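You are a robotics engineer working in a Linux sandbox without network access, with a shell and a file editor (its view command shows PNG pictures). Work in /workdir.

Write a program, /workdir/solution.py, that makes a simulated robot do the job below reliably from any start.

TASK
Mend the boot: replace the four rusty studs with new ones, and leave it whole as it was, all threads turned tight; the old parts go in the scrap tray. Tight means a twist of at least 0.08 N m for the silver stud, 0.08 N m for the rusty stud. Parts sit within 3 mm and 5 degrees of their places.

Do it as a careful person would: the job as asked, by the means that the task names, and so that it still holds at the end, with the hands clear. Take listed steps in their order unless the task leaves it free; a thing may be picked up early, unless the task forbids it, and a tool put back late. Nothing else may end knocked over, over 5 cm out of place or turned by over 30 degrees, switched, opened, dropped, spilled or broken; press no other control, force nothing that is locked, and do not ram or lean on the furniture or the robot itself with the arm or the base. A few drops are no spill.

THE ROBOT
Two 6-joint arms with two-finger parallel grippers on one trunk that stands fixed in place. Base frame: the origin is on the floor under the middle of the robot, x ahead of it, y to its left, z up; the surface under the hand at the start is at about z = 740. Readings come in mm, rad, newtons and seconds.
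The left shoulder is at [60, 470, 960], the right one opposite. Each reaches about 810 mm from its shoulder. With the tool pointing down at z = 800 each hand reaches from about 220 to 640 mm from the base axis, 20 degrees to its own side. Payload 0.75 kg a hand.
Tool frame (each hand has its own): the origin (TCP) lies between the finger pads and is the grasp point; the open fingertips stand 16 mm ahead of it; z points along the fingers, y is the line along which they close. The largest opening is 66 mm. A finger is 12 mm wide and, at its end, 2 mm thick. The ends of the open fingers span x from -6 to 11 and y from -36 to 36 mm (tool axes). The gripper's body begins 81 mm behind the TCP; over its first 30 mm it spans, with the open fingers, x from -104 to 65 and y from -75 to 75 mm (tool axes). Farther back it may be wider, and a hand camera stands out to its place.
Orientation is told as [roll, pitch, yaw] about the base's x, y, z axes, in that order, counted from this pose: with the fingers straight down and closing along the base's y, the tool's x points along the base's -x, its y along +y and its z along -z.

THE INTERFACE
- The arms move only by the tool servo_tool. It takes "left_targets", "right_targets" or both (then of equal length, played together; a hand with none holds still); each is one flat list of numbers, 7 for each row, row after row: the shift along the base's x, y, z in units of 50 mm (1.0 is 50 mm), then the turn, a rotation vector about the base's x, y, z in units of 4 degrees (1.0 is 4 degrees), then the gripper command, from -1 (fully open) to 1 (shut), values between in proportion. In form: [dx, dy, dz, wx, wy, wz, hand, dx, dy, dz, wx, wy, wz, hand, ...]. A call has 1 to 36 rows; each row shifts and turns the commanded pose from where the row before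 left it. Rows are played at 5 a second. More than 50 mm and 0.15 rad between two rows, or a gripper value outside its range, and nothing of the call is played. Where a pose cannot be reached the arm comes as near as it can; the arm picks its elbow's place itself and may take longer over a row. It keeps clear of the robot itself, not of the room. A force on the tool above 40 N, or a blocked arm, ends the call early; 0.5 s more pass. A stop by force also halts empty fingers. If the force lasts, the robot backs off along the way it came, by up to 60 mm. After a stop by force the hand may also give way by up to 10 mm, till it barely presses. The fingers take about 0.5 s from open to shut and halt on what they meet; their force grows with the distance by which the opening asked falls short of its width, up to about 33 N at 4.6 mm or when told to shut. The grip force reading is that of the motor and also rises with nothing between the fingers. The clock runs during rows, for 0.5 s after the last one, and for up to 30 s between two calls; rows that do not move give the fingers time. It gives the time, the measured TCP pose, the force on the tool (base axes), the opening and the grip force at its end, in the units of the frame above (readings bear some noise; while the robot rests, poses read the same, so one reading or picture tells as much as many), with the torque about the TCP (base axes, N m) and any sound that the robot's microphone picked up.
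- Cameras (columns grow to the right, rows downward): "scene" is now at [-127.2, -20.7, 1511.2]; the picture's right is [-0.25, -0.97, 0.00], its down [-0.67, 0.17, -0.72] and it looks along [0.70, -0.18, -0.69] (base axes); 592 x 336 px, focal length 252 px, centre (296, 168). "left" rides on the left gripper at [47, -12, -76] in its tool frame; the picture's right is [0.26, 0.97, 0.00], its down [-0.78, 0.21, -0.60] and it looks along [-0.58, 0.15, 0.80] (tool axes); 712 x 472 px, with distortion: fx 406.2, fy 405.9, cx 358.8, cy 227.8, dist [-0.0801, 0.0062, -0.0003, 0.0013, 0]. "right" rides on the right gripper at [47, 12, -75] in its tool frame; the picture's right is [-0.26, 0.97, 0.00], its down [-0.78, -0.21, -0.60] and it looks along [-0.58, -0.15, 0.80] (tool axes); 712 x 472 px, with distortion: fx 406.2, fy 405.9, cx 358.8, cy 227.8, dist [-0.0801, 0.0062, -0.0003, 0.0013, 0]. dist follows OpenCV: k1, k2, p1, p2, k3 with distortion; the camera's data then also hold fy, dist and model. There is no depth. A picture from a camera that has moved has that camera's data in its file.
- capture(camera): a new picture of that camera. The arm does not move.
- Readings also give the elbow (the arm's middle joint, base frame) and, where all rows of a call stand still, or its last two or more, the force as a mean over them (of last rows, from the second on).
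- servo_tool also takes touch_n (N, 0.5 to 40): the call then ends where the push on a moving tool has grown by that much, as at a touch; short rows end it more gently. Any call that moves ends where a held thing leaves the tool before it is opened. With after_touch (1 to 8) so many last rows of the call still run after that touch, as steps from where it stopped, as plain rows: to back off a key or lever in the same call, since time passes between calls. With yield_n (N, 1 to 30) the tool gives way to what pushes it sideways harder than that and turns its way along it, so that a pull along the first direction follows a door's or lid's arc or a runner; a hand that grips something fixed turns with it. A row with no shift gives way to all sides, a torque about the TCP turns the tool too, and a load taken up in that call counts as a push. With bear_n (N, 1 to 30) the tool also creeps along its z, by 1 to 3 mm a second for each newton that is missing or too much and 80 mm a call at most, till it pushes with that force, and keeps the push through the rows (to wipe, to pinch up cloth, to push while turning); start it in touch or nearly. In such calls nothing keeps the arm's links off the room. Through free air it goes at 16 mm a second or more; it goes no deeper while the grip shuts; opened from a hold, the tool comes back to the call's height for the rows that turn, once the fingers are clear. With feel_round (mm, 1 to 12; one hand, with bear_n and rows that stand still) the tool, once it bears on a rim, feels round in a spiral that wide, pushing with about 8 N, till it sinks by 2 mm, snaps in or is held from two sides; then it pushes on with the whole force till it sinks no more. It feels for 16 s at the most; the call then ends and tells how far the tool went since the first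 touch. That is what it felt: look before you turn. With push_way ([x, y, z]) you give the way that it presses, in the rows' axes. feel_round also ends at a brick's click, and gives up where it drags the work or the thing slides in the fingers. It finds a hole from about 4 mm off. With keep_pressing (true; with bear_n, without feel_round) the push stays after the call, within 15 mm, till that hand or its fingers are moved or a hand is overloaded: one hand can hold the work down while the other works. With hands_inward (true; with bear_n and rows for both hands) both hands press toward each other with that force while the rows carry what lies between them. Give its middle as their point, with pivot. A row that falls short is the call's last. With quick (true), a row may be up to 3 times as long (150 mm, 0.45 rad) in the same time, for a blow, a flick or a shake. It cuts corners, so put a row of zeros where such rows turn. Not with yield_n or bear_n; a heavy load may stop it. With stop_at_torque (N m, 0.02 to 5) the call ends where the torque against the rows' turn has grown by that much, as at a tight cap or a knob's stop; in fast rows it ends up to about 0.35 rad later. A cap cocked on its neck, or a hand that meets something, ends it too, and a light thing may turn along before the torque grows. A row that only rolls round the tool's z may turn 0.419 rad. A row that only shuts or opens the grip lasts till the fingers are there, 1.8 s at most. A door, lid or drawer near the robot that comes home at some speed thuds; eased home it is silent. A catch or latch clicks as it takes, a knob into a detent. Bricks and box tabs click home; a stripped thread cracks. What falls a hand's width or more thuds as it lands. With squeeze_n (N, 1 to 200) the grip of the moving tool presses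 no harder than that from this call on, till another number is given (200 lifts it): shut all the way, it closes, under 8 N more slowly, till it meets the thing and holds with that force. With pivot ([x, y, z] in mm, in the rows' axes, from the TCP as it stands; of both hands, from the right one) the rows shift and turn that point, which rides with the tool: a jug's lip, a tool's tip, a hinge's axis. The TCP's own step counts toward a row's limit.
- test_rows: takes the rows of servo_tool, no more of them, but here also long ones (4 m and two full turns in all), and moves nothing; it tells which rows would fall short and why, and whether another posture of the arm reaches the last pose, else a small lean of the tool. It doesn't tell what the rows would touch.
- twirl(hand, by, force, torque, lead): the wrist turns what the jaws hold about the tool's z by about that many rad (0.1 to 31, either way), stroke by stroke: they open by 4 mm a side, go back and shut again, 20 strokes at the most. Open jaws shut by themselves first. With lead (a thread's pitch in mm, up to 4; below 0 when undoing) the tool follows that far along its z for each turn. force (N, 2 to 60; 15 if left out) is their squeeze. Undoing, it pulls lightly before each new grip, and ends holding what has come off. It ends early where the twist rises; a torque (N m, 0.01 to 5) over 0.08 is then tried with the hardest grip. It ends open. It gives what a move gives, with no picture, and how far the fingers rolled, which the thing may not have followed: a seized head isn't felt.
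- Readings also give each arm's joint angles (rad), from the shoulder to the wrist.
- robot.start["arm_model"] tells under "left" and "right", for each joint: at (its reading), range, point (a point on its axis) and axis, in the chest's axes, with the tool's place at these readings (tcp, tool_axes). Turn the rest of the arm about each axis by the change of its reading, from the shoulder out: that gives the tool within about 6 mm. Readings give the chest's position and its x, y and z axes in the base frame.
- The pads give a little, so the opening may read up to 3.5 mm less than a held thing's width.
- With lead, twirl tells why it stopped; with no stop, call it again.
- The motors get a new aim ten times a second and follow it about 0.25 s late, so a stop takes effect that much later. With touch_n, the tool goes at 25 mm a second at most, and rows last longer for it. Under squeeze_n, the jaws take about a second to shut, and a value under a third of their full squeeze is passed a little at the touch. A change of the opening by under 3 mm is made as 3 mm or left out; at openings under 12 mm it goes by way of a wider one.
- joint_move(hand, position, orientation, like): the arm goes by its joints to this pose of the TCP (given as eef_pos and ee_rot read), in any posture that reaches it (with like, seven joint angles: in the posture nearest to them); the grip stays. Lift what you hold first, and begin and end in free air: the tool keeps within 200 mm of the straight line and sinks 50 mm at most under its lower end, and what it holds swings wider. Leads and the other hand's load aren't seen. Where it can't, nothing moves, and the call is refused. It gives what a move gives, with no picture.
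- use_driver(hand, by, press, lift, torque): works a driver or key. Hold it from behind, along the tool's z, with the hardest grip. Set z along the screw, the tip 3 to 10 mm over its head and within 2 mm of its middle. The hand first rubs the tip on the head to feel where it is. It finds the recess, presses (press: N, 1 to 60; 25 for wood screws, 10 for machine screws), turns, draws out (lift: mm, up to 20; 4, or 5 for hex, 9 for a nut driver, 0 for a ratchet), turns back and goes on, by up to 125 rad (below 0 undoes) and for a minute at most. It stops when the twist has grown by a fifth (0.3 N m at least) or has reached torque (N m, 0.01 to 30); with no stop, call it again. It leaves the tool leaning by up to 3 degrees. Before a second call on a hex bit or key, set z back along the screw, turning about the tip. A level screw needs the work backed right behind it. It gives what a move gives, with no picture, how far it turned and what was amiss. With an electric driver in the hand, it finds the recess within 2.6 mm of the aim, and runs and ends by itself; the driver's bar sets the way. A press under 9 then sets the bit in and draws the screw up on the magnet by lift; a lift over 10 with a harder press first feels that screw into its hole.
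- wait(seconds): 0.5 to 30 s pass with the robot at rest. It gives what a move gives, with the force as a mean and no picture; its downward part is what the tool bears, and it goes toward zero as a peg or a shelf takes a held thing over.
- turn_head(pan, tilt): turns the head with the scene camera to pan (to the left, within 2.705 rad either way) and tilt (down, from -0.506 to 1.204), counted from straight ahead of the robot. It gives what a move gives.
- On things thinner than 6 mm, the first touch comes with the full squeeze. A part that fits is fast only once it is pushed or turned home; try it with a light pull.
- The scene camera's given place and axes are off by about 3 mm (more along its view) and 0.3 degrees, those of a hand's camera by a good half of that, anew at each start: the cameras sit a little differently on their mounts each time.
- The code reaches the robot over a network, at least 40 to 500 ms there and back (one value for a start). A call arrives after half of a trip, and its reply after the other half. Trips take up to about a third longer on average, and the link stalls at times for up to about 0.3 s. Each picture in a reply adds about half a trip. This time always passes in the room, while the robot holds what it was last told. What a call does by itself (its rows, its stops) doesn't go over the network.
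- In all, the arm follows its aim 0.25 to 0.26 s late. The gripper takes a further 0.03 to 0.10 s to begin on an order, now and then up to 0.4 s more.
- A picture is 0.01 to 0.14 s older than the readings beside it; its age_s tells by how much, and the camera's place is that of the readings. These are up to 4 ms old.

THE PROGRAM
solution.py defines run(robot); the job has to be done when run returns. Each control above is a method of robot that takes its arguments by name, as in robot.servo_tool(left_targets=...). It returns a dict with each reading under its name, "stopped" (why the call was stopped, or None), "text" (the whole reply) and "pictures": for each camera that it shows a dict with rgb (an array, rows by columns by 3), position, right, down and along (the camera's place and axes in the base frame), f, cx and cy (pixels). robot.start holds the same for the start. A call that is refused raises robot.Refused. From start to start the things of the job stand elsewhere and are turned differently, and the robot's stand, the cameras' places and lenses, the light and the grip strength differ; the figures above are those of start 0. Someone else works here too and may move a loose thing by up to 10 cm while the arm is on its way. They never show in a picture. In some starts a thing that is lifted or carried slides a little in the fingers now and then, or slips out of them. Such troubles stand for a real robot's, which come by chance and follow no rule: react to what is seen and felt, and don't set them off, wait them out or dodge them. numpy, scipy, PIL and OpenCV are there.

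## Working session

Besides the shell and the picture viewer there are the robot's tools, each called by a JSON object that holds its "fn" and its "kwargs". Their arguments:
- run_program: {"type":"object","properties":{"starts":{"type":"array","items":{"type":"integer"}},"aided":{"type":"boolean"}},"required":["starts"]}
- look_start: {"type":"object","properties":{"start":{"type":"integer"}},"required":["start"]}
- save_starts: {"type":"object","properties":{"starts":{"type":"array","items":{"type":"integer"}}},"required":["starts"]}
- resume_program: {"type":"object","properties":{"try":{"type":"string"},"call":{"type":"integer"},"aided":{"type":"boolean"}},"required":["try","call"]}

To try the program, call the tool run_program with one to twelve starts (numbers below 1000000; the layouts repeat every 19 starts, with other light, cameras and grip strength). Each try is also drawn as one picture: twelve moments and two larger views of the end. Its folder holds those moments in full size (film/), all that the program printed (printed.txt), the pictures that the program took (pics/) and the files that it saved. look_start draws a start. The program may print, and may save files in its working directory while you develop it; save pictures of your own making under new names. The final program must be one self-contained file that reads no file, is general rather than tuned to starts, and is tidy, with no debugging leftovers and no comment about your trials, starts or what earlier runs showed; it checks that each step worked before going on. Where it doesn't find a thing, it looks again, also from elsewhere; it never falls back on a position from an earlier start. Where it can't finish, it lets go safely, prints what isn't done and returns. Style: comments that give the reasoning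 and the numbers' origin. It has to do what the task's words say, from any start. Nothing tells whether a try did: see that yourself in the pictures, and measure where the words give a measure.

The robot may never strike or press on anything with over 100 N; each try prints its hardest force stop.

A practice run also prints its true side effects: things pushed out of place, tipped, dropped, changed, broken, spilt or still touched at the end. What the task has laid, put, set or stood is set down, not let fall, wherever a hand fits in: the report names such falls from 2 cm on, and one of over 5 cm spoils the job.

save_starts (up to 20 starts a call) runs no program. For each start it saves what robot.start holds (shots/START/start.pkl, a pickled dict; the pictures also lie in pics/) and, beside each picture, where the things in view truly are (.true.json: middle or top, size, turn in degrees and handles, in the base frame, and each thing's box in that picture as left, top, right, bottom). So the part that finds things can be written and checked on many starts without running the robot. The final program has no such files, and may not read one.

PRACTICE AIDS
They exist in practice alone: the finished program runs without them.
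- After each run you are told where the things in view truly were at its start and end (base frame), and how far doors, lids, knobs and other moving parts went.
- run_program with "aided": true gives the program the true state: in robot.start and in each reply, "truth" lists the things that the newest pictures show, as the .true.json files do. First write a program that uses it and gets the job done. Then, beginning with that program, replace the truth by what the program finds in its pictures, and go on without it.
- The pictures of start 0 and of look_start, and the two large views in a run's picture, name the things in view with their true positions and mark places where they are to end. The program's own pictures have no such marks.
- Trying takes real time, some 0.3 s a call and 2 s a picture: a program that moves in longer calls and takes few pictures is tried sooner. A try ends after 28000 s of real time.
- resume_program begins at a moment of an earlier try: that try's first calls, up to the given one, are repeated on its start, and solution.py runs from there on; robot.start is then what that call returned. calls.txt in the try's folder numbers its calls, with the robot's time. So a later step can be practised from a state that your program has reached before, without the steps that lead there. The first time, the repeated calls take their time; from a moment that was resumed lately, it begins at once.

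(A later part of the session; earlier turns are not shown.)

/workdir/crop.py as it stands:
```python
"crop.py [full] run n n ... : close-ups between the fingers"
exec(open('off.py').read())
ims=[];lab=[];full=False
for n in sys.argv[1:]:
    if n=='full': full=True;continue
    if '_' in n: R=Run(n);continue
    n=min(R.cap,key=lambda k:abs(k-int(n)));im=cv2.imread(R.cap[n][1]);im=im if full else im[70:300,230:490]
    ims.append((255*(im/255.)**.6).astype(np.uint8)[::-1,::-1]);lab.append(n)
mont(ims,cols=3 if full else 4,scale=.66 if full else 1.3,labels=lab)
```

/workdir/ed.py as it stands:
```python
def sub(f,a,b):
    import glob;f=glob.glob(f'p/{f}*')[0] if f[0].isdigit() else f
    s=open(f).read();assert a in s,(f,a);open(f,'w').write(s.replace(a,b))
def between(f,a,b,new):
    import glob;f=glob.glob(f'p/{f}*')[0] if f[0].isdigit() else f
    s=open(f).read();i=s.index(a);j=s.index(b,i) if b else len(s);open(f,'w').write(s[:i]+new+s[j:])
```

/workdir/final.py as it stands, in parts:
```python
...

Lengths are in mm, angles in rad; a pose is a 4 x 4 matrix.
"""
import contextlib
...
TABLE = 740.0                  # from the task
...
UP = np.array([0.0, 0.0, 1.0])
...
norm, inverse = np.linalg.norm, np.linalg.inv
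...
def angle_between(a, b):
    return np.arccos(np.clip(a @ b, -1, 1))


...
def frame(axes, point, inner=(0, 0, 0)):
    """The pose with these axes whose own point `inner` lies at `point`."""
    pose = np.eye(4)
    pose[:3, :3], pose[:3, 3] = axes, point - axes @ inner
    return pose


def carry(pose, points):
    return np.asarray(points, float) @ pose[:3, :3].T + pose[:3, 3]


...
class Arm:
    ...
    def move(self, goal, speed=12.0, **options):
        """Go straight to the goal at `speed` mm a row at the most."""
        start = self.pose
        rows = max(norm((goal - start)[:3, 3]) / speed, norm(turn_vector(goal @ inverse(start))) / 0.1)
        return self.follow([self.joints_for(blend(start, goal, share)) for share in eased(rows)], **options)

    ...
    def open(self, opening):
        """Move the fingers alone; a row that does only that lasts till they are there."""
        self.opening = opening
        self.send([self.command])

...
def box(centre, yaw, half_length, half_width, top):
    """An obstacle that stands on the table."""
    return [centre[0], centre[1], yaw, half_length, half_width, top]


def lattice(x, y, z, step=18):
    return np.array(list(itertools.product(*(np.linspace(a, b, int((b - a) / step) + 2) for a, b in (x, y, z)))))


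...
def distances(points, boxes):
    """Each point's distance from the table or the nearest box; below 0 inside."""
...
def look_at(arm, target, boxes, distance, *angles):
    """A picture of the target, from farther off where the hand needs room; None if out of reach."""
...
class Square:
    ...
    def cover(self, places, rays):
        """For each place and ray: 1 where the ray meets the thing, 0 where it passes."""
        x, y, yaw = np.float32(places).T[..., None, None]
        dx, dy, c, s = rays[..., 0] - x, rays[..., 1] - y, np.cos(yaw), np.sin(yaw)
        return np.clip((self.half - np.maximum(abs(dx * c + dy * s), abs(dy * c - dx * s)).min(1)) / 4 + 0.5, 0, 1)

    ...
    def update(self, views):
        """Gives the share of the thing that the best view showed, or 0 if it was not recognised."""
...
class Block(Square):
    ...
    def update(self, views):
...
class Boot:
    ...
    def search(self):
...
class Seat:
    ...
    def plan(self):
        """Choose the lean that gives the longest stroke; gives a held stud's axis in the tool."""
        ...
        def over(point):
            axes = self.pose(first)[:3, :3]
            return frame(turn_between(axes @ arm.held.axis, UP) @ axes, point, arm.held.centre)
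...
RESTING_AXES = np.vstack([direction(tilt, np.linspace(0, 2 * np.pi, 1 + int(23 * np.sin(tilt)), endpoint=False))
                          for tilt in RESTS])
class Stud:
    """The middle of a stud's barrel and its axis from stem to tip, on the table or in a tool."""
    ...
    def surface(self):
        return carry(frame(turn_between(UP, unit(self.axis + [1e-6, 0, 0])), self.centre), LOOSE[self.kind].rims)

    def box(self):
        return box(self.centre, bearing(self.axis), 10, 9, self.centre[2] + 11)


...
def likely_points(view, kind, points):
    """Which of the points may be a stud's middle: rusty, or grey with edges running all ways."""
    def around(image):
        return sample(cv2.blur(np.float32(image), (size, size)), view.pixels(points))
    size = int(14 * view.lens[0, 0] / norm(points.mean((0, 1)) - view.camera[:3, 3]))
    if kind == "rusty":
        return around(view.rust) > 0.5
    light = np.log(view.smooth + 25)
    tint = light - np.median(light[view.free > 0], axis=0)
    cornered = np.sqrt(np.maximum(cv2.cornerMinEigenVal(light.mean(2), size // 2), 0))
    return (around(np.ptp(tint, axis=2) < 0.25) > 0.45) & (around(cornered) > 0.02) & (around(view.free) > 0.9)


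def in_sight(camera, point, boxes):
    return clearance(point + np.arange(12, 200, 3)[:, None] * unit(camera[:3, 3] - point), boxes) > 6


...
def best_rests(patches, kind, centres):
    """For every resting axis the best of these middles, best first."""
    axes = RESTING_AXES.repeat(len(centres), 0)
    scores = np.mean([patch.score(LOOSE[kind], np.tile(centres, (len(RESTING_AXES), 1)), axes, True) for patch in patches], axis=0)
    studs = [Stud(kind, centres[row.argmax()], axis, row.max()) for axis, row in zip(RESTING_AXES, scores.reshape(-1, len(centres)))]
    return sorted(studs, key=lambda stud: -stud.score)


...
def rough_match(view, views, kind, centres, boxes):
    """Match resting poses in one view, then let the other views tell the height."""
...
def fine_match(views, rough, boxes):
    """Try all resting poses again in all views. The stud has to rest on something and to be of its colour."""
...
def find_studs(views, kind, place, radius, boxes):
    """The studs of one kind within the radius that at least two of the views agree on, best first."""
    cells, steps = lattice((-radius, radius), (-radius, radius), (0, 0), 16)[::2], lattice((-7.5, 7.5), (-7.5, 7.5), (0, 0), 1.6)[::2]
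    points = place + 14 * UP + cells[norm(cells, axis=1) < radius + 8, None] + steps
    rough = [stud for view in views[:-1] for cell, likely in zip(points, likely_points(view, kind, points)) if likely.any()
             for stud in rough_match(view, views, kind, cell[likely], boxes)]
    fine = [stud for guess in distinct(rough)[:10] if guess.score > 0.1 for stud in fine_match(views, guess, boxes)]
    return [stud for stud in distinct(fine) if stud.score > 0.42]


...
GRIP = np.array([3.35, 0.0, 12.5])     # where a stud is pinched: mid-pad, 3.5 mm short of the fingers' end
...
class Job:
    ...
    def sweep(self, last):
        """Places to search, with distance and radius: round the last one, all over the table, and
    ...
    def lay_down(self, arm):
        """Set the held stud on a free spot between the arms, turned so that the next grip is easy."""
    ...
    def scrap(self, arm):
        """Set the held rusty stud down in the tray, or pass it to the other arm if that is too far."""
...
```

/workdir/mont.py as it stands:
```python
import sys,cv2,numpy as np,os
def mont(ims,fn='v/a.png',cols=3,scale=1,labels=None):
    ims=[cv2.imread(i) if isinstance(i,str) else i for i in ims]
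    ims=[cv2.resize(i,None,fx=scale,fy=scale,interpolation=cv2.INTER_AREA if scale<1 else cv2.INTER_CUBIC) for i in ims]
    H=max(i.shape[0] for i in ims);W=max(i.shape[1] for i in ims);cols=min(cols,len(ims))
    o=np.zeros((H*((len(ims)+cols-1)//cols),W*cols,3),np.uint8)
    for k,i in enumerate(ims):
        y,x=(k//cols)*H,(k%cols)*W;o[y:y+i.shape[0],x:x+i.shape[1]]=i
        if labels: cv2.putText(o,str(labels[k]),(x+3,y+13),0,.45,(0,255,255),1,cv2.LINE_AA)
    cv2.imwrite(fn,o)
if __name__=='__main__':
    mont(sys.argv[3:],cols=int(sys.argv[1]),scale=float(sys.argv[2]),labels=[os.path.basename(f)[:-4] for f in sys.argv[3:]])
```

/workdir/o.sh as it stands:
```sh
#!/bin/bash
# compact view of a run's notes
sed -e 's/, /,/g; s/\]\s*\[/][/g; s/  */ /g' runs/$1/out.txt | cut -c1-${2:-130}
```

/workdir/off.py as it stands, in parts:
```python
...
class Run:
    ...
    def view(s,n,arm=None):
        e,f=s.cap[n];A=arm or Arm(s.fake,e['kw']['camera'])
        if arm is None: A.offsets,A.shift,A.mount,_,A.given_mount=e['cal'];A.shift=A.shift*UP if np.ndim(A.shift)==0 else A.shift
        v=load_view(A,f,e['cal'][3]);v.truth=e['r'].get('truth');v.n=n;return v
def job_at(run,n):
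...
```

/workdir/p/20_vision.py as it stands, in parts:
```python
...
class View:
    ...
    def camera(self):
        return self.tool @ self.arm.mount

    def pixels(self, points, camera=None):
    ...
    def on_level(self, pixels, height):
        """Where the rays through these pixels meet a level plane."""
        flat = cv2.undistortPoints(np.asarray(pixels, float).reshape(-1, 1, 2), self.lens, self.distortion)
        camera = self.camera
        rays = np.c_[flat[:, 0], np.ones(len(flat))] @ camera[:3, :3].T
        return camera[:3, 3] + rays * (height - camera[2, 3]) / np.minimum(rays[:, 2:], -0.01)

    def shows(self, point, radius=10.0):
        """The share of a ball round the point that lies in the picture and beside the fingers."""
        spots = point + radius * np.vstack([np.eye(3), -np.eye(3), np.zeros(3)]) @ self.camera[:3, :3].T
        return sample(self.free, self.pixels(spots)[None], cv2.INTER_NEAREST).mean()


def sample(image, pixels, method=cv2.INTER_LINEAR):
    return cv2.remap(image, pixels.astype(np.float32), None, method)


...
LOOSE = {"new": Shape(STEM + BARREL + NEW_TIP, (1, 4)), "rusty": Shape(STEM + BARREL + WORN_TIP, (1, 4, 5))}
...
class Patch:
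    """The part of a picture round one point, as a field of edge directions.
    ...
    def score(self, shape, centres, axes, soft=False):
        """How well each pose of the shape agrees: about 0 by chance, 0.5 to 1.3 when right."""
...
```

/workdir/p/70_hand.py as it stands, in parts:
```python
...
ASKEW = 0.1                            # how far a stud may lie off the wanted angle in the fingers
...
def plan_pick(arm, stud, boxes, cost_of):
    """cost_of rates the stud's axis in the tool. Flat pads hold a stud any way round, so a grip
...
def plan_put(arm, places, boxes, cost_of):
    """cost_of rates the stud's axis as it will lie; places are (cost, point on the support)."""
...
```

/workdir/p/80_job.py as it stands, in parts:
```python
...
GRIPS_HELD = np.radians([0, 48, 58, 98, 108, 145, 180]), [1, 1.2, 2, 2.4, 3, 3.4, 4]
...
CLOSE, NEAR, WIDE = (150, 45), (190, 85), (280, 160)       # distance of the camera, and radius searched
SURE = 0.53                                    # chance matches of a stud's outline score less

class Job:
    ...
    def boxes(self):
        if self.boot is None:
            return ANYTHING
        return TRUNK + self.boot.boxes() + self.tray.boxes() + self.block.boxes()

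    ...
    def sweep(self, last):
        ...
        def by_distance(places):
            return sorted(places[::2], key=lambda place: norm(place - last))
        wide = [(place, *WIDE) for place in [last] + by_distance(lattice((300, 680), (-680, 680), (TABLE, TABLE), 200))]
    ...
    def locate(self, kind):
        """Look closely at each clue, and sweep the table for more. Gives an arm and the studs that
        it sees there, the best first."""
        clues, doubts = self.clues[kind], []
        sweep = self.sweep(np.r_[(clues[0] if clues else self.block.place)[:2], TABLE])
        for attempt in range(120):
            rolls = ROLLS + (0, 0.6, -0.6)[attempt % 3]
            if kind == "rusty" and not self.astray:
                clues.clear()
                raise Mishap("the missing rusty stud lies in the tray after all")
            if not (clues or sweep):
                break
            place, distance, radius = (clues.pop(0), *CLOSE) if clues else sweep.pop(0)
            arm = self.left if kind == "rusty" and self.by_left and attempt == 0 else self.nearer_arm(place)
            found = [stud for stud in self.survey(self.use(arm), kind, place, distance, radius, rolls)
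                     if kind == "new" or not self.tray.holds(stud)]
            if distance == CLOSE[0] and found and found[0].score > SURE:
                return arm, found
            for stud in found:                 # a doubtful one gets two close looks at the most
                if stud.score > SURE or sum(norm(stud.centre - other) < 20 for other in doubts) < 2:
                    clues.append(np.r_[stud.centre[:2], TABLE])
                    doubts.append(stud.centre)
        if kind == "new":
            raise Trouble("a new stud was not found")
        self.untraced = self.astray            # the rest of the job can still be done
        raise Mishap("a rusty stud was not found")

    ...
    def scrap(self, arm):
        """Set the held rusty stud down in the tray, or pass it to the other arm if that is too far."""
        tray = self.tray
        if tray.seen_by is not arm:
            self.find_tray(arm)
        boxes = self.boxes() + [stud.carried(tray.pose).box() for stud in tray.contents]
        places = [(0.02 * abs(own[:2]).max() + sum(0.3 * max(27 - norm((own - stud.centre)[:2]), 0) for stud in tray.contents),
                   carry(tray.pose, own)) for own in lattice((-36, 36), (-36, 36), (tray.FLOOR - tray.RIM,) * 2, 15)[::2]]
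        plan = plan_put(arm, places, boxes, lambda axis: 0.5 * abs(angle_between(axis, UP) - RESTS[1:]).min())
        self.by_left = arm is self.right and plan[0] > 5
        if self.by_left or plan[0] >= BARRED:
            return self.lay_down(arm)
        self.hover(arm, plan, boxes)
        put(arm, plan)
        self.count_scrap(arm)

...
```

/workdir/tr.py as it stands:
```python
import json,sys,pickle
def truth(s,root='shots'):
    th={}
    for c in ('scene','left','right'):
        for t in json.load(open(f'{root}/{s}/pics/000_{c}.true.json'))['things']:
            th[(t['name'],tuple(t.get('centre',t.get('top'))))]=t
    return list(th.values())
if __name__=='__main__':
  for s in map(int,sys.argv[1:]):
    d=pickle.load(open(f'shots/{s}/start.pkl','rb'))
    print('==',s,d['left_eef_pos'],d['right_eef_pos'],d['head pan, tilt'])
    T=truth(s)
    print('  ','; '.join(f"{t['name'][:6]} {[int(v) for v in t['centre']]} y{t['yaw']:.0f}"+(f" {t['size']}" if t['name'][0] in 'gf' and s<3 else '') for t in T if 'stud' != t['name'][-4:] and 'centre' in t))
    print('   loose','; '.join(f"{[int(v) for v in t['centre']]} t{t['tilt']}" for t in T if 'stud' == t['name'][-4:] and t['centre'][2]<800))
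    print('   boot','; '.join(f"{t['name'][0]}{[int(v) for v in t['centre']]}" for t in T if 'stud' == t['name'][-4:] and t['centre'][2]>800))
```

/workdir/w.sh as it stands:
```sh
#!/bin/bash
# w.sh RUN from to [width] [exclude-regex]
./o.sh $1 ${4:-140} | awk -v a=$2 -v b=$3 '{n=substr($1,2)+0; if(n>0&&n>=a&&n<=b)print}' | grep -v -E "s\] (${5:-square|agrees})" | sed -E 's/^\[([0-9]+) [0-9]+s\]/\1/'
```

```bash
cd /workdir && ./w.sh 030_start101 750 790 120 | grep survey; python crop.py full 030_start101 757 759 761 769 771 773
```

```text
752 survey right rusty [511.0,10.0,740.0] 190 [748,750,752] ([476.0,-14.0,752.0],35,1.0) ([532.0,2.0,752.0],39,0
761 survey left new [511.0,85.0,740.0] 150 [757,759,761]
767 survey left new [511.0,85.0,740.0] 280 [763,765,767] ([511.0,86.0,749.0],89,0.7)
773 survey left new [511.0,86.0,740.0] 150 [769,771,773]
779 survey left new [490.0,97.0,740.0] 280 [775,777,779] ([511.0,86.0,749.0],88,0.71)
785 survey left new [511.0,86.0,740.0] 150 [781,783,785]
789 survey left new [680.0,97.0,740.0] 280 [787,789]
```

View /workdir/v/a.png

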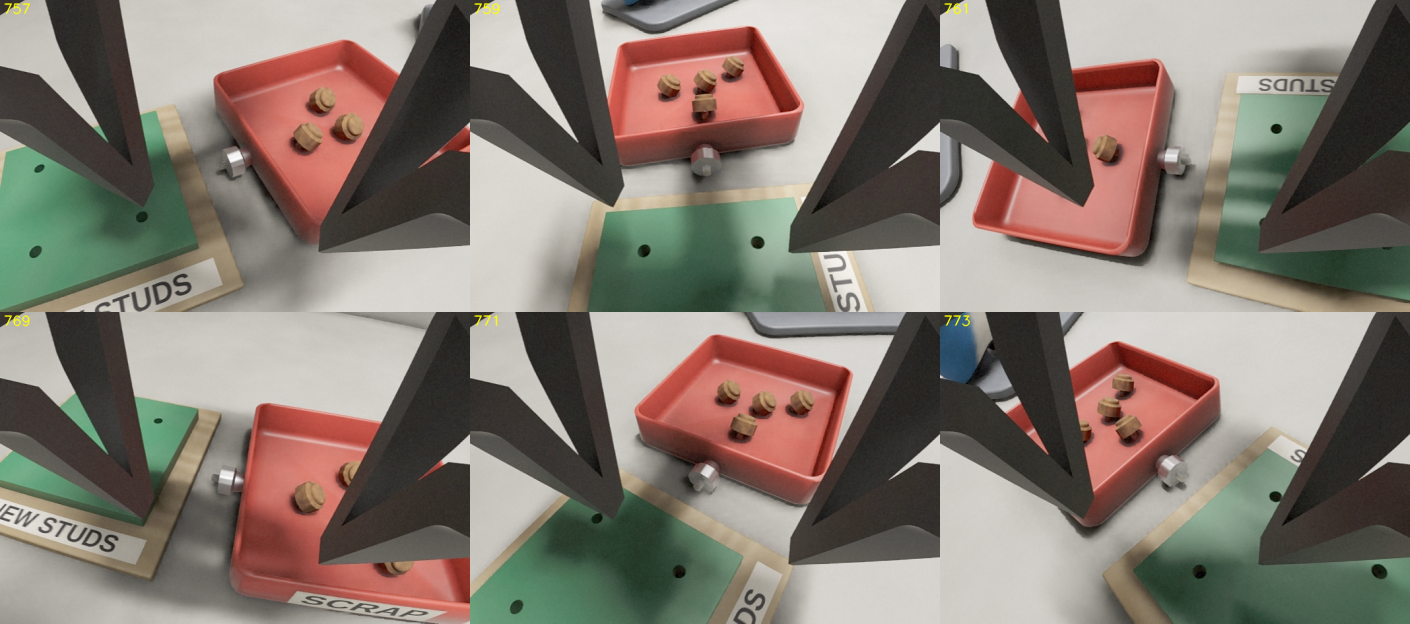

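```bash
cd /workdir && cat > g3.py <<'E'
exec(open('off.py').read())
def note(*a):pass
for ns in ((757,759,761),(769,771,773)):
    J,R=job_at('030_start101',ns[-1]);V=[R.view(n) for n in ns];B=J.boxes();p=np.array([511,86,749.])
    print(J.tray.place,J.block.place,[in_sight(v.camera,p,B) for v in V],distances(p,B))
    pts=(p+[0,0,5]+lattice((-7.5,7.5),(-7.5,7.5),(0,0),1.6)[::2])[None]
    for v in V:
        l=likely_points(v,'new',pts)[0];print(' likely',l.sum(),[(s.centre,s.score) for s in rough_match(v,V,'new',pts[0][l],B)] if l.any() else '')
    for s in fine_match(V,Stud('new',p,UP),B): print(s.centre,s.axis,s.score,distances(s.surface(),B).min())
    print([(s.centre,s.score) for s in find_studs(V,'new',np.array([511,85,740.]),45,B)])
E
python g3.py; grep -E "square (50|65)" runs/030_start101/out.txt | awk '{n=substr($1,2)+0; if(n>750&&n<775)print}'
```

```text
[508.73   9.37  -0.01] [523.12 172.64   1.48] [np.True_, np.True_, np.True_] 9.0
 likely 40 [(array([511.69,  77.9 , 748.5 ]), np.float32(0.22779004))]
 likely 55 [(array([513.96,  79.69, 748.5 ]), np.float32(0.22361948))]
 likely 28 [(array([512.06,  77.66, 748.5 ]), np.float32(0.2116171))]
[510.89  86.39 749.72] [-0.04 -1.    0.01] 0.984567505096554 -0.22271760836730392
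[510.9   86.28 749.77] [ 0.07  1.   -0.02] 0.6462123765547284 0.5728183689570869
[512.41  86.61 747.31] [-0.1   0.02  0.99] 0.3663251697541105 -2.2914347076640524
[512.23  87.27 745.36] [-0.03  0.   -1.  ] 0.06922784582185554 -6.391065643800289
[]
[508.54  10.07  -0.01] [523.32 172.91   1.5 ] [np.True_, np.True_, np.True_] 9.0
 likely 0 
 likely 10 []
 likely 121 [(array([510.98,  86.32, 750.  ]), np.float32(0.40686902))]
[510.7   86.27 749.76] [-0.06 -1.    0.02] 0.8250809884663728 -1.1332417980333118
[510.7   86.09 749.64] [ 0.09  1.   -0.03] 0.5953385274462739 0.41670521724915943
[510.68  84.42 746.58] [-0.03  0.19  0.98] 0.36189469222912035 -3.1186655501202267
[511.13  85.55 748.08] [-0.32 -0.5   0.81] 0.3807485995149807 -0.9697013716203173
[]
[752 1308s]   square 65.0 [509.03, 9.93, 0.04] 0.95 0.86
[761 1325s]   square 65.0 [508.73, 9.37, -0.01] 0.96 0.86
[761 1325s]   square 50.0 [523.12, 172.64, 1.48] 0.96 0.71
[767 1334s]   square 65.0 [508.85, 9.39, -0.01] 0.95 1.0
[767 1334s]   square 50.0 [523.06, 172.44, 1.5] 0.96 1.0
[773 1348s]   square 65.0 [508.54, 10.07, -0.01] 0.96 0.86
[773 1348s]   square 50.0 [523.32, 172.91, 1.5] 0.95 0.71
```

```bash
cd /workdir && cat > g4.py <<'E'
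exec(open('off.py').read())
def note(*a):pass
J,R=job_at('030_start101',773);p=np.array([510.8,86.3,749.7])
for n in (757,759,761,769,771,773,763,765,767):
    view=R.view(n);points=p[None,None]
    def around(image): return sample(cv2.blur(np.float32(image), (size, size)), view.pixels(points))[0,0]
    size = int(14 * view.lens[0, 0] / norm(points.mean((0, 1)) - view.camera[:3, 3]))
    light = np.log(view.smooth + 25);tint = light - np.median(light[view.free > 0], axis=0)
    cornered = np.sqrt(np.maximum(cv2.cornerMinEigenVal(light.mean(2), size // 2), 0))
    q=view.on_level(view.pixels(p),754)[0];g=best_rests([Patch(view,q)],'new',q+lattice((-1.6,1.6),(-1.6,1.6),(0,0),1.6)[::2])[0]
    print(n,size,'grey %.2f corner %.3f free %.2f'%(around(np.ptp(tint, axis=2) < 0.25),around(cornered),around(view.free)),'1view',g.axis,round(g.score,2),q-p)
E
python g4.py; sed -n 128,200p p/20_vision.py
```

```text
757 33 grey 0.24 corner 0.125 free 1.00 1view [-0. -1.  0.] 0.41 [-2.88  1.39  4.3 ]
759 33 grey 0.25 corner 0.067 free 1.00 1view [-0. -1.  0.] 0.47 [0.13 3.58 4.3 ]
761 32 grey 0.21 corner 0.101 free 1.00 1view [-0. -1.  0.] 0.42 [1.56 1.6  4.3 ]
769 33 grey 0.12 corner 0.131 free 1.00 1view [-0. -1.  0.] 0.39 [-3.52 -0.27  4.3 ]
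771 33 grey 0.05 corner 0.101 free 1.00 1view [-0. -1.  0.] 0.46 [-1.41  2.78  4.3 ]
773 33 grey 0.87 corner 0.079 free 1.00 1view [0. 0. 1.] 0.38 [1.64 2.87 4.3 ]
763 20 grey 0.99 corner 0.090 free 1.00 1view [-0. -1.  0.] 0.42 [1.19 3.32 4.3 ]
765 20 grey 1.00 corner 0.118 free 1.00 1view [-0. -1.  0.] 0.43 [-1.17  2.33  4.3 ]
767 20 grey 0.98 corner 0.168 free 1.00 1view [-0. -1.  0.] 0.33 [-3.13 -0.67  4.3 ]
                    out = direction(np.pi / 2, side * np.arccos(cosine))
                    a, b = out * r0 + h0 * UP, out * r1 + h1 * UP
                    points.append(a + share * (b - a))
                    tangents.append(np.tile((b - a) / 12, (12, 1)))
        return np.vstack(points), np.vstack(tangents)


# Hollow corners give weaker edges than rims do, so they count half.
LOOSE = {"new": Shape(STEM + BARREL + NEW_TIP, (1, 4)), "rusty": Shape(STEM + BARREL + WORN_TIP, (1, 4, 5))}
SEATED = {"new": Shape(BOSS + BARREL + NEW_TIP, (1, 4)), "rusty": Shape(BOSS + BARREL + WORN_TIP, (1, 4, 5)),
          "empty": Shape(SOCKET, (0,))}


class Patch:
    """The part of a picture round one point, as a field of edge directions.

    Bright steel mirrors its surroundings and has no colour of its own, so studs are matched by
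    the direction of edges alone, whichever side is the darker."""
    SCALE = 4                  # pixels per mm

    def __init__(self, view, point, reach=9.0, in_hand=False):
        """Covers a stud up to `reach` off the point. In the hand, the tool's axes are used."""
        self.view, camera = view, view.arm.mount if in_hand else view.camera
        self.middle = int(13 + reach) * self.SCALE
        self.eye, self.distance = camera[:3, 3], norm(point - camera[:3, 3])
        ahead = unit(point - self.eye)
        right = unit(np.cross(camera[:3, 1], ahead))
        self.axes = np.c_[right, np.cross(ahead, right), ahead]
        steps = np.arange(-self.middle, self.middle + 1) / self.SCALE
        pixels = view.pixels(point + np.dstack(np.meshgrid(steps, steps)) @ self.axes.T[:2], camera)
        self.rgb = sample(view.rgb, pixels, cv2.INTER_CUBIC)
        self.free = sample(view.free, pixels, cv2.INTER_NEAREST) | in_hand
        grain = float(self.distance / view.lens[0, 0] * self.SCALE)     # one camera pixel, in ours
        light = cv2.GaussianBlur(np.log(self.rgb.astype(np.float32) + 25), (0, 0), max(0.7 * grain, 0.9))
        gx, gy = (cv2.Scharr(light, -1, *order, scale=grain / 32) for order in ((1, 0), (0, 1)))
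        power = (gx * gx + gy * gy).mean(2) + 0.012 ** 2                # the cameras' noise
        level = np.sqrt(power * cv2.GaussianBlur(power, (0, 0), 2 * max(grain, 1.3)))
        self.sharp = np.dstack([(gx * gx - gy * gy).mean(2), (2 * gx * gy).mean(2)]) * (self.free / level)[..., None]
        self.sharp -= cv2.blur(self.sharp, (20 * self.SCALE,) * 2)      # so that parallel lines cancel out
        self.soft = cv2.GaussianBlur(self.sharp, (0, 0), 0.55 * self.SCALE)

    def outline(self, shape, centres, axes):
        centres, axes = np.float32((centres - self.eye) @ self.axes), np.float32(axes @ self.axes)
        eye = -centres / norm(centres, axis=1, keepdims=True)
        row = np.rint(np.arccos(np.clip((eye * axes).sum(1), -1, 1)) / shape.STEP).astype(int)
        across = np.float32(unit(np.cross(axes, eye) + 1e-7))
        own = np.stack([np.cross(across, axes), across, axes], 1)
        points, tangents = shape.points[row] @ own + centres[:, None], shape.tangents[row] @ own
        flat = points[..., :2] / points[..., 2:]
        pixels = flat * float(self.distance * self.SCALE) + self.middle
        return pixels, tangents[..., :2] - flat * tangents[..., 2:], shape.length[row]

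    def score(self, shape, centres, axes, soft=False):
        """How well each pose of the shape agrees: about 0 by chance, 0.5 to 1.3 when right."""
        pixels, tangents, length = self.outline(shape, *np.broadcast_arrays(centres, axes))
        field = sample(self.soft if soft else self.sharp, pixels)
        tx, ty = tangents[..., 0], tangents[..., 1]
        agreement = (field[..., 0] * (ty * ty - tx * tx) - field[..., 1] * 2 * tx * ty) / (tx * tx + ty * ty + 1e-6)
        return agreement.mean(1) * np.sqrt(length / 110)


def spot(view, shape, guess, reach=5.0, axis=UP):
    """Find a shape of known axis near the guess in one picture; gives its middle and the score."""
    patch = Patch(view, guess, reach + 3)
    steps = np.arange(-reach, reach + 0.1, 0.5)
    trials = guess + np.dstack(np.meshgrid(steps, steps)).reshape(-1, 2) @ patch.axes.T[:2]
    best = trials[np.argmax(patch.score(shape, trials, axis, soft=True))]
    step, score = climb(lambda x: patch.score(shape, best + x @ patch.axes.T, axis), np.zeros(3), [0.3, 0.3, 2.0])
    return best + patch.axes @ step, score


def blobs(mask, least=12):
    """The connected parts of a mask, each as an array of its pixels."""
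```

```bash
cd /workdir && cat > g5.py <<'E'
exec(open('off.py').read())
import re
O=[]
for d in sorted(glob.glob('runs/030_*')+glob.glob('runs/028_*')):
    R=Run(d[5:]);k=0
    for l in open(d+'/out.txt'):
        m=re.search(r'survey left new \[.*?\] (\d+) (\[.*?\]) \((\[.*?\]), \d+, ([\d.]+)',l)
        if not m or float(m[4])<.65 or k>5: continue
        k+=1
        for n in eval(m[2]):
            view=R.view(n);points=np.array(eval(m[3]))[None,None]
            if view.shows(points[0,0])<.9: continue
            def around(image): return sample(cv2.blur(np.float32(image), (size, size)), view.pixels(points))[0,0]
            size = int(14 * view.lens[0, 0] / norm(points.mean((0, 1)) - view.camera[:3, 3]))
            light = np.log(view.smooth + 25);tint = light - np.median(light[view.free > 0], axis=0)
            t2=light-light.mean(2,keepdims=True);cast=np.median(t2[(view.free>0)&(np.ptp(t2,axis=2)<.35)],axis=0)
            O.append([around(np.ptp(tint,axis=2)<.25),around(np.ptp(t2-cast,axis=2)<.25),around(np.ptp(t2,axis=2)<.35),np.ptp(cast),(np.ptp(t2-cast,axis=2)<.25).mean(),(np.ptp(t2,axis=2)<.35).mean()])
O=np.array(O);print(len(O),(O[:,:3]<.45).sum(0));print(np.percentile(O,[0,2,10,50,90,100],axis=0))
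E
python g5.py
```

```text
364 [15  0  0]
[[0.   0.54 0.51 0.03 0.66 0.7 ]
 [0.18 0.75 0.83 0.04 0.71 0.75]
 [0.88 0.94 0.97 0.04 0.78 0.83]
 [1.   1.   1.   0.07 0.88 0.9 ]
 [1.   1.   1.   0.13 0.93 0.94]
 [1.   1.   1.   0.17 0.99 1.  ]]
```

```bash
cd /workdir && python - <<'E'
from ed import *
sub('60','''    tint = light - np.median(light[view.free > 0], axis=0)
''','''    grey = np.ptp(light, axis=2) < 0.36                               # a camera's colour cast makes up to half of that
''')
sub('60','(around(np.ptp(tint, axis=2) < 0.25) > 0.45)','(around(grey) > 0.4)')
sub('60','for view in views[:-1] for cell','for view in views for cell')
sub('80','''            if distance == CLOSE[0] and found and found[0].score > SURE:
                return arm, found
            for stud in found:                 # a doubtful one gets two close looks at the most
                if stud.score > SURE or sum(norm(stud.centre - other) < 20 for other in doubts) < 2:
                    clues.append(np.r_[stud.centre[:2], TABLE])
                    doubts.append(stud.centre)
''','''            for stud in found:
                looks = sum(norm(stud.centre - other) < 20 for other in followed)
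                if stud is found[0] and (stud.score > SURE and distance == CLOSE[0] or stud.score > PLAIN and looks > 1):
                    return arm, found
                if stud.score > SURE or looks < 2:
                    clues.append(np.r_[stud.centre[:2], TABLE])
                    followed.append(stud.centre)
''')
sub('80','clues, doubts = ','clues, followed = ')
sub('80','''SURE = 0.53                                    # chance matches of a stud's outline score less''','''SURE, PLAIN = 0.53, 0.66                       # chance matches of an outline score less: from close by, from afar''')
E
cat >> g3.py <<'E'
s=find_studs(V,'new',np.array([511,85,740.]),45,B)[0];arm=J.left
c,p,o=plan_pick(arm,s,J.boxes(),lambda axis:min(np.interp(angle_between(axis, -UP), *GRIPS_HELD) + 40 * axis[1] ** 2, 4.2));print(c,p[2,:3],s.axis@p[:3,:3])
E
python g3.py | grep -v "^\[5"; python fin.py; ./w.sh 030_start106 650 670 150 "square|agrees|feel" | head -8;  for x in "102 704 709" "111 609 614" "129 602 607" "129 680 687"; do set -- $x; ./w.sh 030_start$1 $2 $3 100 "square|agrees|MISHAP"; done
```

```text
 likely 121 [(array([510.68,  86.2 , 750.  ]), np.float32(0.44067705))]
 likely 108 [(array([510.83,  85.95, 748.5 ]), np.float32(0.4512051))]
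 likely 121 [(array([511.05,  86.  , 750.  ]), np.float32(0.4185468))]
[(array([510.89,  86.4 , 749.72]), np.float64(0.9831645544030357))]
 likely 121 [(array([510.22,  84.93, 745.5 ]), np.float32(0.24929811))]
 likely 121 [(array([510.82,  86.41, 750.  ]), np.float32(0.42729864))]
 likely 121 [(array([510.98,  86.32, 750.  ]), np.float32(0.40686902))]
[(array([510.72,  86.26, 749.78]), np.float64(0.8269888126562099))]
3.083659377235764 [ 0.24  0.   -0.97] [ 0.98 -0.    0.21]
undefined set()
unused set()
1726 lines, longest 135
650 aim [-0.17,0.18,0.0] 0.76 True
655 grip 0.36 17.0 [3.61,0.27,12.68] -1.68
657 in hand [3.61,0.0,12.68][-0.19,0.0,-0.98] -> [2.88,0.17,12.49][-0.14,0.01,-0.99] 0.81 17.0 tilt 36.09 ('s',[513,-12,774],-128,39)
658 STOP servo_tool stopped in row 26 (left hand): the held thing left the tool; the commanded pose is now the measured one
658 MISHAP a new stud has slipped away
668 survey right new [349.0,-45.0,740.0] 150 [664,666,668] ([347.0,-92.0,752.0],121,0.83)
668 pick right new [346.97,-91.6,752.36] 120.76 0.83 cost 2.49 axis [0.99,-0.0,0.12] up [-0.41,0.0,-0.91] ('s',[342,-87,750],129,122)
707 feel 2.0 [-0.72,0.01,-1.51] 1.57 16.8
708 STOP servo_tool stopped in row 2 (right hand): the force on the tool passed its limit at
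709 feel 2.0 [-0.26,0.04,0.23] -2.36 16.8
612 feel 2.0 [-0.02,0.21,0.1] 1.22 16.5
613 STOP servo_tool stopped in row 2 (right hand): the force on the tool passed its limit at
614 feel 2.0 [0.0,0.0,0.0] -2.97 16.8
602 feel 6.0 [-2.4,-0.11,-6.15] 1.59 16.7
603 feel 8.0 [-1.85,-0.1,-6.23] 4.38 16.7
604 peck 0 1.35 [-1.05,0.13,9.33] 5.33 ('s',[667,-296,877],169,1)
605 STOP servo_tool stopped in row 6 (right hand): the force on the tool passed its limit at
606 feel 2.0 [0.88,1.29,3.63] -2.06 16.9
684 feel 2.0 [0.92,-0.71,-0.1] 0.88 16.7
685 STOP servo_tool stopped in row 2 (right hand): the force on the tool passed its limit at
686 feel 2.0 [-0.08,0.02,0.12] -1.55 16.9
687 feel 4.0 [-0.09,0.03,0.12] -2.51 16.9
```

```bash
cd /workdir && grep -l "rusty stud has slipped" runs/*/out.txt; ./o.sh 027_start50 150 | grep -E "MISHAP|\] put|SOUND" | sed -E 's/^\[([0-9]+) [0-9]+s\]/\1/' | cut -c1-100 | head -30; ls runs/027_start50; tail -3 runs/027_start50/printed.txt
```

```text
98 put right cost 0.29 [525.55,-107.81,754.42] 39.15 [-1.46,-1.23,1.45] up [0.61,0.0,-0.79]
140 put left cost 0.14 [356.85,-48.77,749.57] 41.21 [-0.53,1.15,0.63] up [0.38,0.0,-0.92]
451 MISHAP a seat of the boot is not where it was
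453 MISHAP stopped in row 8 (right hand): the arm was blocked (hand on something outside); the comma
455 MISHAP stopped in row 5 (right hand): the force on the tool passed its limit at 43 N (the readin
457 MISHAP a new stud has slipped away
500 put left cost 1.1 [358.06,-49.88,748.2] 45.62 [0.55,0.1,-1.11] up [0.61,0.0,-0.79]
523 MISHAP a seat of the boot is not where it was
530 put right cost 0.23 [359.81,-26.21,751.67] 36.9 [2.27,-1.25,2.61] up [0.61,0.0,-0.79]
587 MISHAP shifted
591 put right cost 0.28 [358.09,-52.94,748.76] 38.63 [0.5,-2.65,-0.22] up [-0.64,0.0,-0.77]
618 put right cost 0.46 [336.3,-49.12,750.95] 40.03 [1.25,0.88,1.96] up [0.61,0.0,-0.79]
642 MISHAP a seat of the boot is not where it was
650 put right cost 0.25 [334.22,0.39,751.54] 37.97 [-0.71,0.4,2.61] up [0.61,0.0,-0.79]
708 MISHAP shifted
712 put right cost 0.21 [361.04,-55.83,747.41] 37.49 [3.56,-5.58,-1.57] up [-0.64,0.0,-0.77]
741 put right cost 1.06 [354.24,-52.48,750.47] 89.58 [-3.17,-2.34,1.29] up [-0.0,0.0,-1.0]
765 put right cost 0.18 [333.61,-26.66,751.89] 40.63 [-1.31,-1.57,2.84] up [0.15,0.0,-0.99]
854 MISHAP shifted
859 put right cost 1.12 [348.9,-35.76,750.87] 33.82 [13.79,-10.9,1.63] up [0.54,0.0,-0.84]
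890 put right cost 0.14 [333.21,-27.17,751.2] 40.57 [-1.75,-2.01,2.16] up [-0.21,0.0,-0.98]
982 MISHAP a seat of the boot is not where it was
987 put right cost 0.42 [367.99,-62.63,748.5] 35.48 [10.54,-12.31,-0.65] up [0.43,0.0,-0.9]
1011 MISHAP the fingers did not get round a stud
1033 put right cost 1.52 [332.74,-52.48,751.23] 92.49 [-2.22,-2.31,1.73] up [0.61,0.0,-0.79]
1059 put right cost 0.14 [331.99,-3.34,751.16] 39.93 [-2.85,-3.12,2.12] up [0.09,0.0,-1.0]
calls.txt
film
film.png
log.pkl
out.txt
pics
printed.txt
solution.py
KeyboardInterrupt: watchdog

real s 2100 cpu 160
```

```bash
cd /workdir && for f in runs/02[0-58]_*/out.txt runs/030_*/out.txt; do grep -B2 "MISHAP a .* slipped" $f | grep -v "STOP\|MISHAP\|--" | cut -c1-60 | sed "s|^|$f |"; done; ls runs | cut -d_ -f1 | uniq -c | tail -12 | tr '\n' ' '; grep -h "MISHAP" runs/02[2-58]_*/out.txt runs/030_*/out.txt | cut -d' ' -f4- | sed -E 's/row [0-9]+//' | cut -c1-70 | sort | uniq -c | sort -rn
```

```text
runs/025_start57/out.txt [824 1536s] SOUND ['heard: thud']
runs/025_start57/out.txt Looking again: a new stud has slipped away.
runs/030_start106/out.txt [657 1380s]   in hand [3.61, 0.0, 12.68] [-0.19, 0.0, -0.98]
      1 019      10 020       1 021       8 022       1 023      12 024      12 025       1 026       8 027      12 028       1 029      12 030      15 the tray has been moved
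      8 stopped in  (right hand): the force on the tool passed its limit at 40
      6 the fingers did not get round a stud
      2 the fingers missed a stud
      2 stopped in  (right hand): the held thing left the tool; the commanded 
      2 a new stud has slipped away
      2 a new stud does not get tight
      1 the new stud has shifted in the fingers
      1 the missing rusty stud lies in the tray after all
      1 stopped in  (right hand): the force on the tool passed its limit at 52
      1 a stud lies where the fingers cannot get at it
```

```bash
cd /workdir && python fin.py && awk 'length>124{print FNR": "$0}' final.py; grep -n -i -E "trial|earlier|\brun\b|start[s ]+[0-9]|debug|truth" final.py | cut -c1-140
```

```text
undefined set()
unused set()
1726 lines, longest 135
746:         patches = [view.on_level(cv2.convexHull(blob), self.levels[0]) for view in views for blob in blobs(self.mask(view), 200)]
752:         spots = np.r_[middle, self.levels[0]] + np.random.default_rng(0).uniform(-2.2, 2.2, (3000, 3)) * [self.half, self.half, 0]
765:             return self.cover(places, rays) @ signs / (1 + (signs > 0).sum()) - 3e-4 * norm((places - guesses[-1])[:, :2], axis=1)
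787:             view = look_at(arm, target, boxes, 340 if arm.held else 270, 0.1 if arm.held else -0.3, (0, 0.7, -0.7)[attempt % 3])
832:         return [box(self.place, yaw, 50, 50, PLATE), box(self.pose[:3, 3] + 5 * direction(np.pi / 2, yaw), yaw, 70, 65, self.WOOD)]
1090:         tries = [radius * direction(np.pi / 2, self.outward + TURN * k / count) for radius, count in rings for k in range(count)]
1091:         lookout = frame(over(self.home)[:3, :3], self.home, arm.held.centre + [9, 0, 34])   # the socket shows beside the stud
1208:     return [stud for rank, stud in enumerate(studs) if all(norm((stud.centre - better.centre)[:2]) > 15 for better in studs[:rank])]
1214:     scores = np.mean([patch.score(LOOSE[kind], np.tile(centres, (len(RESTING_AXES), 1)), axes, True) for patch in patches], axis=0)
1215:     studs = [Stud(kind, centres[row.argmax()], axis, row.max()) for axis, row in zip(RESTING_AXES, scores.reshape(-1, len(centres)))]
1260:     cells, steps = lattice((-radius, radius), (-radius, radius), (0, 0), 16)[::2], lattice((-7.5, 7.5), (-7.5, 7.5), (0, 0), 1.6)[::2]
1380:         options += [(cost + more, frame(axes, place + height * UP, arm.held.centre), arm.gap + 10) for more, place in places]
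1582:             return (max(80 - around, 0) / 50) ** 2 + max(norm((place - taker.shoulder)[:2]) - 545, 0) / 100 + abs(place[0] - 350) / 500
1603:         places = [(0.02 * abs(own[:2]).max() + sum(0.3 * max(27 - norm((own - stud.centre)[:2]), 0) for stud in tray.contents),
1630:             if arm is self.left or self.misfit or not arm.held.score or angle_between(arm.held.axis, seat.plan()) > 1.5 * ASKEW:
122:        trials = guess + dice.standard_normal((count, len(guess))) @ root.T
123:        steps = trials[np.argsort(-score(trials))[:count // 8]] - guess
235:            run = np.cumsum(norm(np.cross(tangents, eye), axis=1) * ~hidden)
236:            chosen = np.searchsorted(run, (np.arange(self.SAMPLES) + 0.5) / self.SAMPLES * run[-1])
239:            self.length.append(run[-1])
321:    trials = guess + np.dstack(np.meshgrid(steps, steps)).reshape(-1, 2) @ patch.axes.T[:2]
322:    best = trials[np.argmax(patch.score(shape, trials, axis, soft=True))]
1719:def run(robot):
```

```bash
cd /workdir && python - <<'E'
from ed import *
sub('10','''
Lengths are in mm''','''
Each arm first calibrates itself from its hand camera's pictures, since the readings are off by
more than a stud's width. Then, seat by seat: the right hand unscrews the rusty stud and sets it
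down in the scrap tray; the left hand fetches a new one and lays it between the arms; the right
hand takes it tip first, starts its thread and turns it tight. The next step is always chosen
from the state last seen or felt, so the same loop also deals with slips and things that move.

Lengths are in mm''')
sub('10','trials','samples');sub('20','trials','places')
sub('45','''        patches = [view.on_level(cv2.convexHull(blob), self.levels[0]) for view''','''        patches = [view.on_level(cv2.convexHull(blob), self.levels[0])
                   for view''')
sub('45','''        spots = np.r_[middle, self.levels[0]] + np.random.default_rng(0).uniform(-2.2, 2.2, (3000, 3)) * [self.half, self.half, 0]
''','''        scatter = np.random.default_rng(0).uniform(-2.2, 2.2, (3000, 3))
        spots = np.r_[middle, self.levels[0]] + scatter * [self.half, self.half, 0]
''')
sub('45','''            return self.cover(places, rays) @ signs / (1 + (signs > 0).sum()) - 3e-4 * norm((places - guesses[-1])[:, :2], axis=1)
''','''            pull = 3e-4 * norm((places - guesses[-1])[:, :2], axis=1)
            return self.cover(places, rays) @ signs / (1 + (signs > 0).sum()) - pull
''')
sub('45','''            view = look_at(arm, target, boxes, 340 if arm.held else 270, 0.1 if arm.held else -0.3, (0, 0.7, -0.7)[attempt % 3])
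''','''            distance, tilt = (340, 0.1) if arm.held else (270, -0.3)
            view = look_at(arm, target, boxes, distance, tilt, (0, 0.7, -0.7)[attempt % 3])
''')
sub('45','PLATE), box(self.pose','PLATE),\n                box(self.pose')
sub('55','k / count) for radius','k / count)\n                 for radius')
sub('55','''        lookout = frame(over(self.home)[:3, :3], self.home, arm.held.centre + [9, 0, 34])   # the socket shows beside the stud
''','''        # From here the socket shows beside the held stud.
        lookout = frame(over(self.home)[:3, :3], self.home, arm.held.centre + [9, 0, 34])
''')
sub('60','enumerate(studs) if all','enumerate(studs)\n            if all')
between('60','    axes = RESTING_AXES.repeat','    return sorted(studs','''    poses = np.tile(centres, (len(RESTING_AXES), 1)), RESTING_AXES.repeat(len(centres), 0)
    scores = np.mean([patch.score(LOOSE[kind], *poses, True) for patch in patches], axis=0).reshape(-1, len(centres))
    studs = [Stud(kind, centres[row.argmax()], axis, row.max()) for axis, row in zip(RESTING_AXES, scores)]
''')
sub('60','''    cells, steps = lattice((-radius, radius), (-radius, radius), (0, 0), 16)[::2], lattice''','''    cells = lattice((-radius, radius), (-radius, radius), (0, 0), 16)[::2]
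    steps = lattice''')
sub('70','arm.gap + 10) for more','arm.gap + 10)\n                    for more')
sub('80','''            return (max(80 - around, 0) / 50) ** 2 + max(norm((place - taker.shoulder)[:2]) - 545, 0) / 100 + abs(place[0] - 350) / 500
''','''            stretch = max(norm((place - taker.shoulder)[:2]) - 545, 0)
            return (max(80 - around, 0) / 50) ** 2 + stretch / 100 + abs(place[0] - 350) / 500
''')
between('80','        places = [(0.02','        plan = plan_put(arm, places','''
        def crowding(own):
            near = [max(27 - norm((own - stud.centre)[:2]), 0) for stud in tray.contents]
            return 0.02 * abs(own[:2]).max() + 0.3 * sum(near)
        floor = lattice((-36, 36), (-36, 36), (tray.FLOOR - tray.RIM,) * 2, 15)[::2]
        places = [(crowding(own), carry(tray.pose, own)) for own in floor]
''')
sub('80','''            if arm is self.left or self.misfit or not arm.held.score or angle_between(arm.held.axis, seat.plan()) > 1.5 * ASKEW:
''','''            askew = not arm.held.score or angle_between(arm.held.axis, seat.plan()) > 1.5 * ASKEW
            if arm is self.left or self.misfit or askew:
''')
# a flat lattice has one layer
sub('35','''    return np.array(list(itertools.product(*(np.linspace(a, b, int((b - a) / step) + 2) for a, b in (x, y, z)))))''','''    """Points at most `step` apart that fill these three ranges."""
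    lines = (np.linspace(a, b, int((b - a) / step) + 2) if b > a else [float(a)] for a, b in (x, y, z))
    return np.array(list(itertools.product(*lines)))''')
import re,glob
for f in glob.glob('p/*.py'):
    s=open(f).read();t=re.sub(r'(lattice\(.*?, [\d.]+\))\[::2\]',r'\1',s).replace('sorted(places[::2],','sorted(places,');open(f,'w').write(t)
E
grep -n "::2\]" p/*.py | cut -c1-140; grep -n "lattice(" p/*.py | cut -c1-170; python fin.py; python g3.py | grep "^\[("
```

```text
p/70_hand.py:50:        cost += cost_of(stud.axis @ axes) + 0.1 * norm(np.ptp(touches, axis=0)[::2])
p/35_room.py:7:def lattice(x, y, z, step=18):
p/35_room.py:14:BODY = np.vstack([lattice((-25, 33), (-75, 75), (-110, -81), 30), lattice((30, 65), (-30, 30), (-100, -72), 30),
p/35_room.py:15:                  lattice((-104, -55), (-23, 23), (-130, -85), 30), lattice((-35, 35), (-35, 35), (-230, -130), 50)])
p/45_table.py:127:            strip = carry(self.pose, lattice((61, 61), (-45, 45), (-10, -10), 3) @ about_z(way).T)
p/60_find.py:94:    for guess in best_rests(patches, rough.kind, rough.centre + lattice(*[(-3.6, 3.6)] * 3, 1.3)):
p/60_find.py:109:    cells = lattice((-radius, radius), (-radius, radius), (0, 0), 16)
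p/60_find.py:110:    steps = lattice((-7.5, 7.5), (-7.5, 7.5), (0, 0), 1.6)
p/80_job.py:105:        wide = [(place, *WIDE) for place in [last] + by_distance(lattice((300, 680), (-680, 680), (TABLE, TABLE), 200))]
p/80_job.py:106:        near = [(place, *NEAR) for place in by_distance(lattice((300, 700), (-400, 400), (TABLE, TABLE), 105))]
p/80_job.py:190:        for place in sorted(lattice((290, 380), (-50, 50), (TABLE, TABLE), 26), key=crowding)[:5]:
p/80_job.py:214:        floor = lattice((-36, 36), (-36, 36), (tray.FLOOR - tray.RIM,) * 2, 15)
undefined set()
unused set()
1750 lines, longest 124
[(array([510.89,  86.4 , 749.72]), np.float64(0.9831645544030357))]
[(array([510.72,  86.26, 749.78]), np.float64(0.8269888126562099))]
```

```bash
cd /workdir && cat > g6.py <<'E'
exec(open('off.py').read())
def note(*a):pass
J,R=job_at('030_start101',773)
print(len(J.sweep(np.array([500,100,740.]))))
V=[R.view(n) for n in (763,765,767)];print(J.tray.update(V),J.block.update(V),J.block.label)
J.hover=lambda *a:None;J.count_scrap=lambda a:None
def put(a,p):print('put',p[0],p[1][:3,3])
J.right.held=Stud('rusty',GRIP,-UP);J.tray.seen_by=J.right;J.scrap(J.right)
J.left.held=Stud('new',GRIP,-UP);J.lay_down(J.left)
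E
python g6.py && cp final.py solution.py && python -c "import solution"
```

```text
70
1.0 1.0 [-2.25  0.08  0.  ]
put 0.35867180282382016 [491.53  15.4  760.78]
Traceback (most recent call last):
  File "/workdir/g6.py", line 9, in <module>
    J.left.held=Stud('new',GRIP,-UP);J.lay_down(J.left)
                                     ~~~~~~~~~~^^^^^^^^
  File "p/80_job.py", line 191, in lay_down
    onward = self.last_grip_costs(place, boxes) if kind == "new" else 0 * WAYS
             ~~~~~~~~~~~~~~~~~~~~^^^^^^^^^^^^^^
  File "p/80_job.py", line 173, in last_grip_costs
    seat, costs = self.seats("empty")[0], []
                  ~~~~~~~~~~~~~~~~~~~^^^
IndexError: list index out of range
```

```bash
cd /workdir && sed -i "s/^J.left.held=/J.boot.seats[0].kind='empty';J.boot.seats[0].plan();J.left.held=/" g6.py && python g6.py && cp final.py solution.py && python -c "import solution"; grep -c "note" solution.py; grep -n "note" solution.py | cut -c1-120
```

```text
70
1.0 1.0 [-2.25  0.08  0.  ]
put 0.35867180282382016 [491.53  15.4  760.78]
put 0.2659311404963803 [352.48 -50.   760.89]
2
1061:        """Pull at the gripped stud, and note whether it belongs to the hand or to the boot now.
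1700:        """Free the hands, and note where to look for what has fallen."""
```

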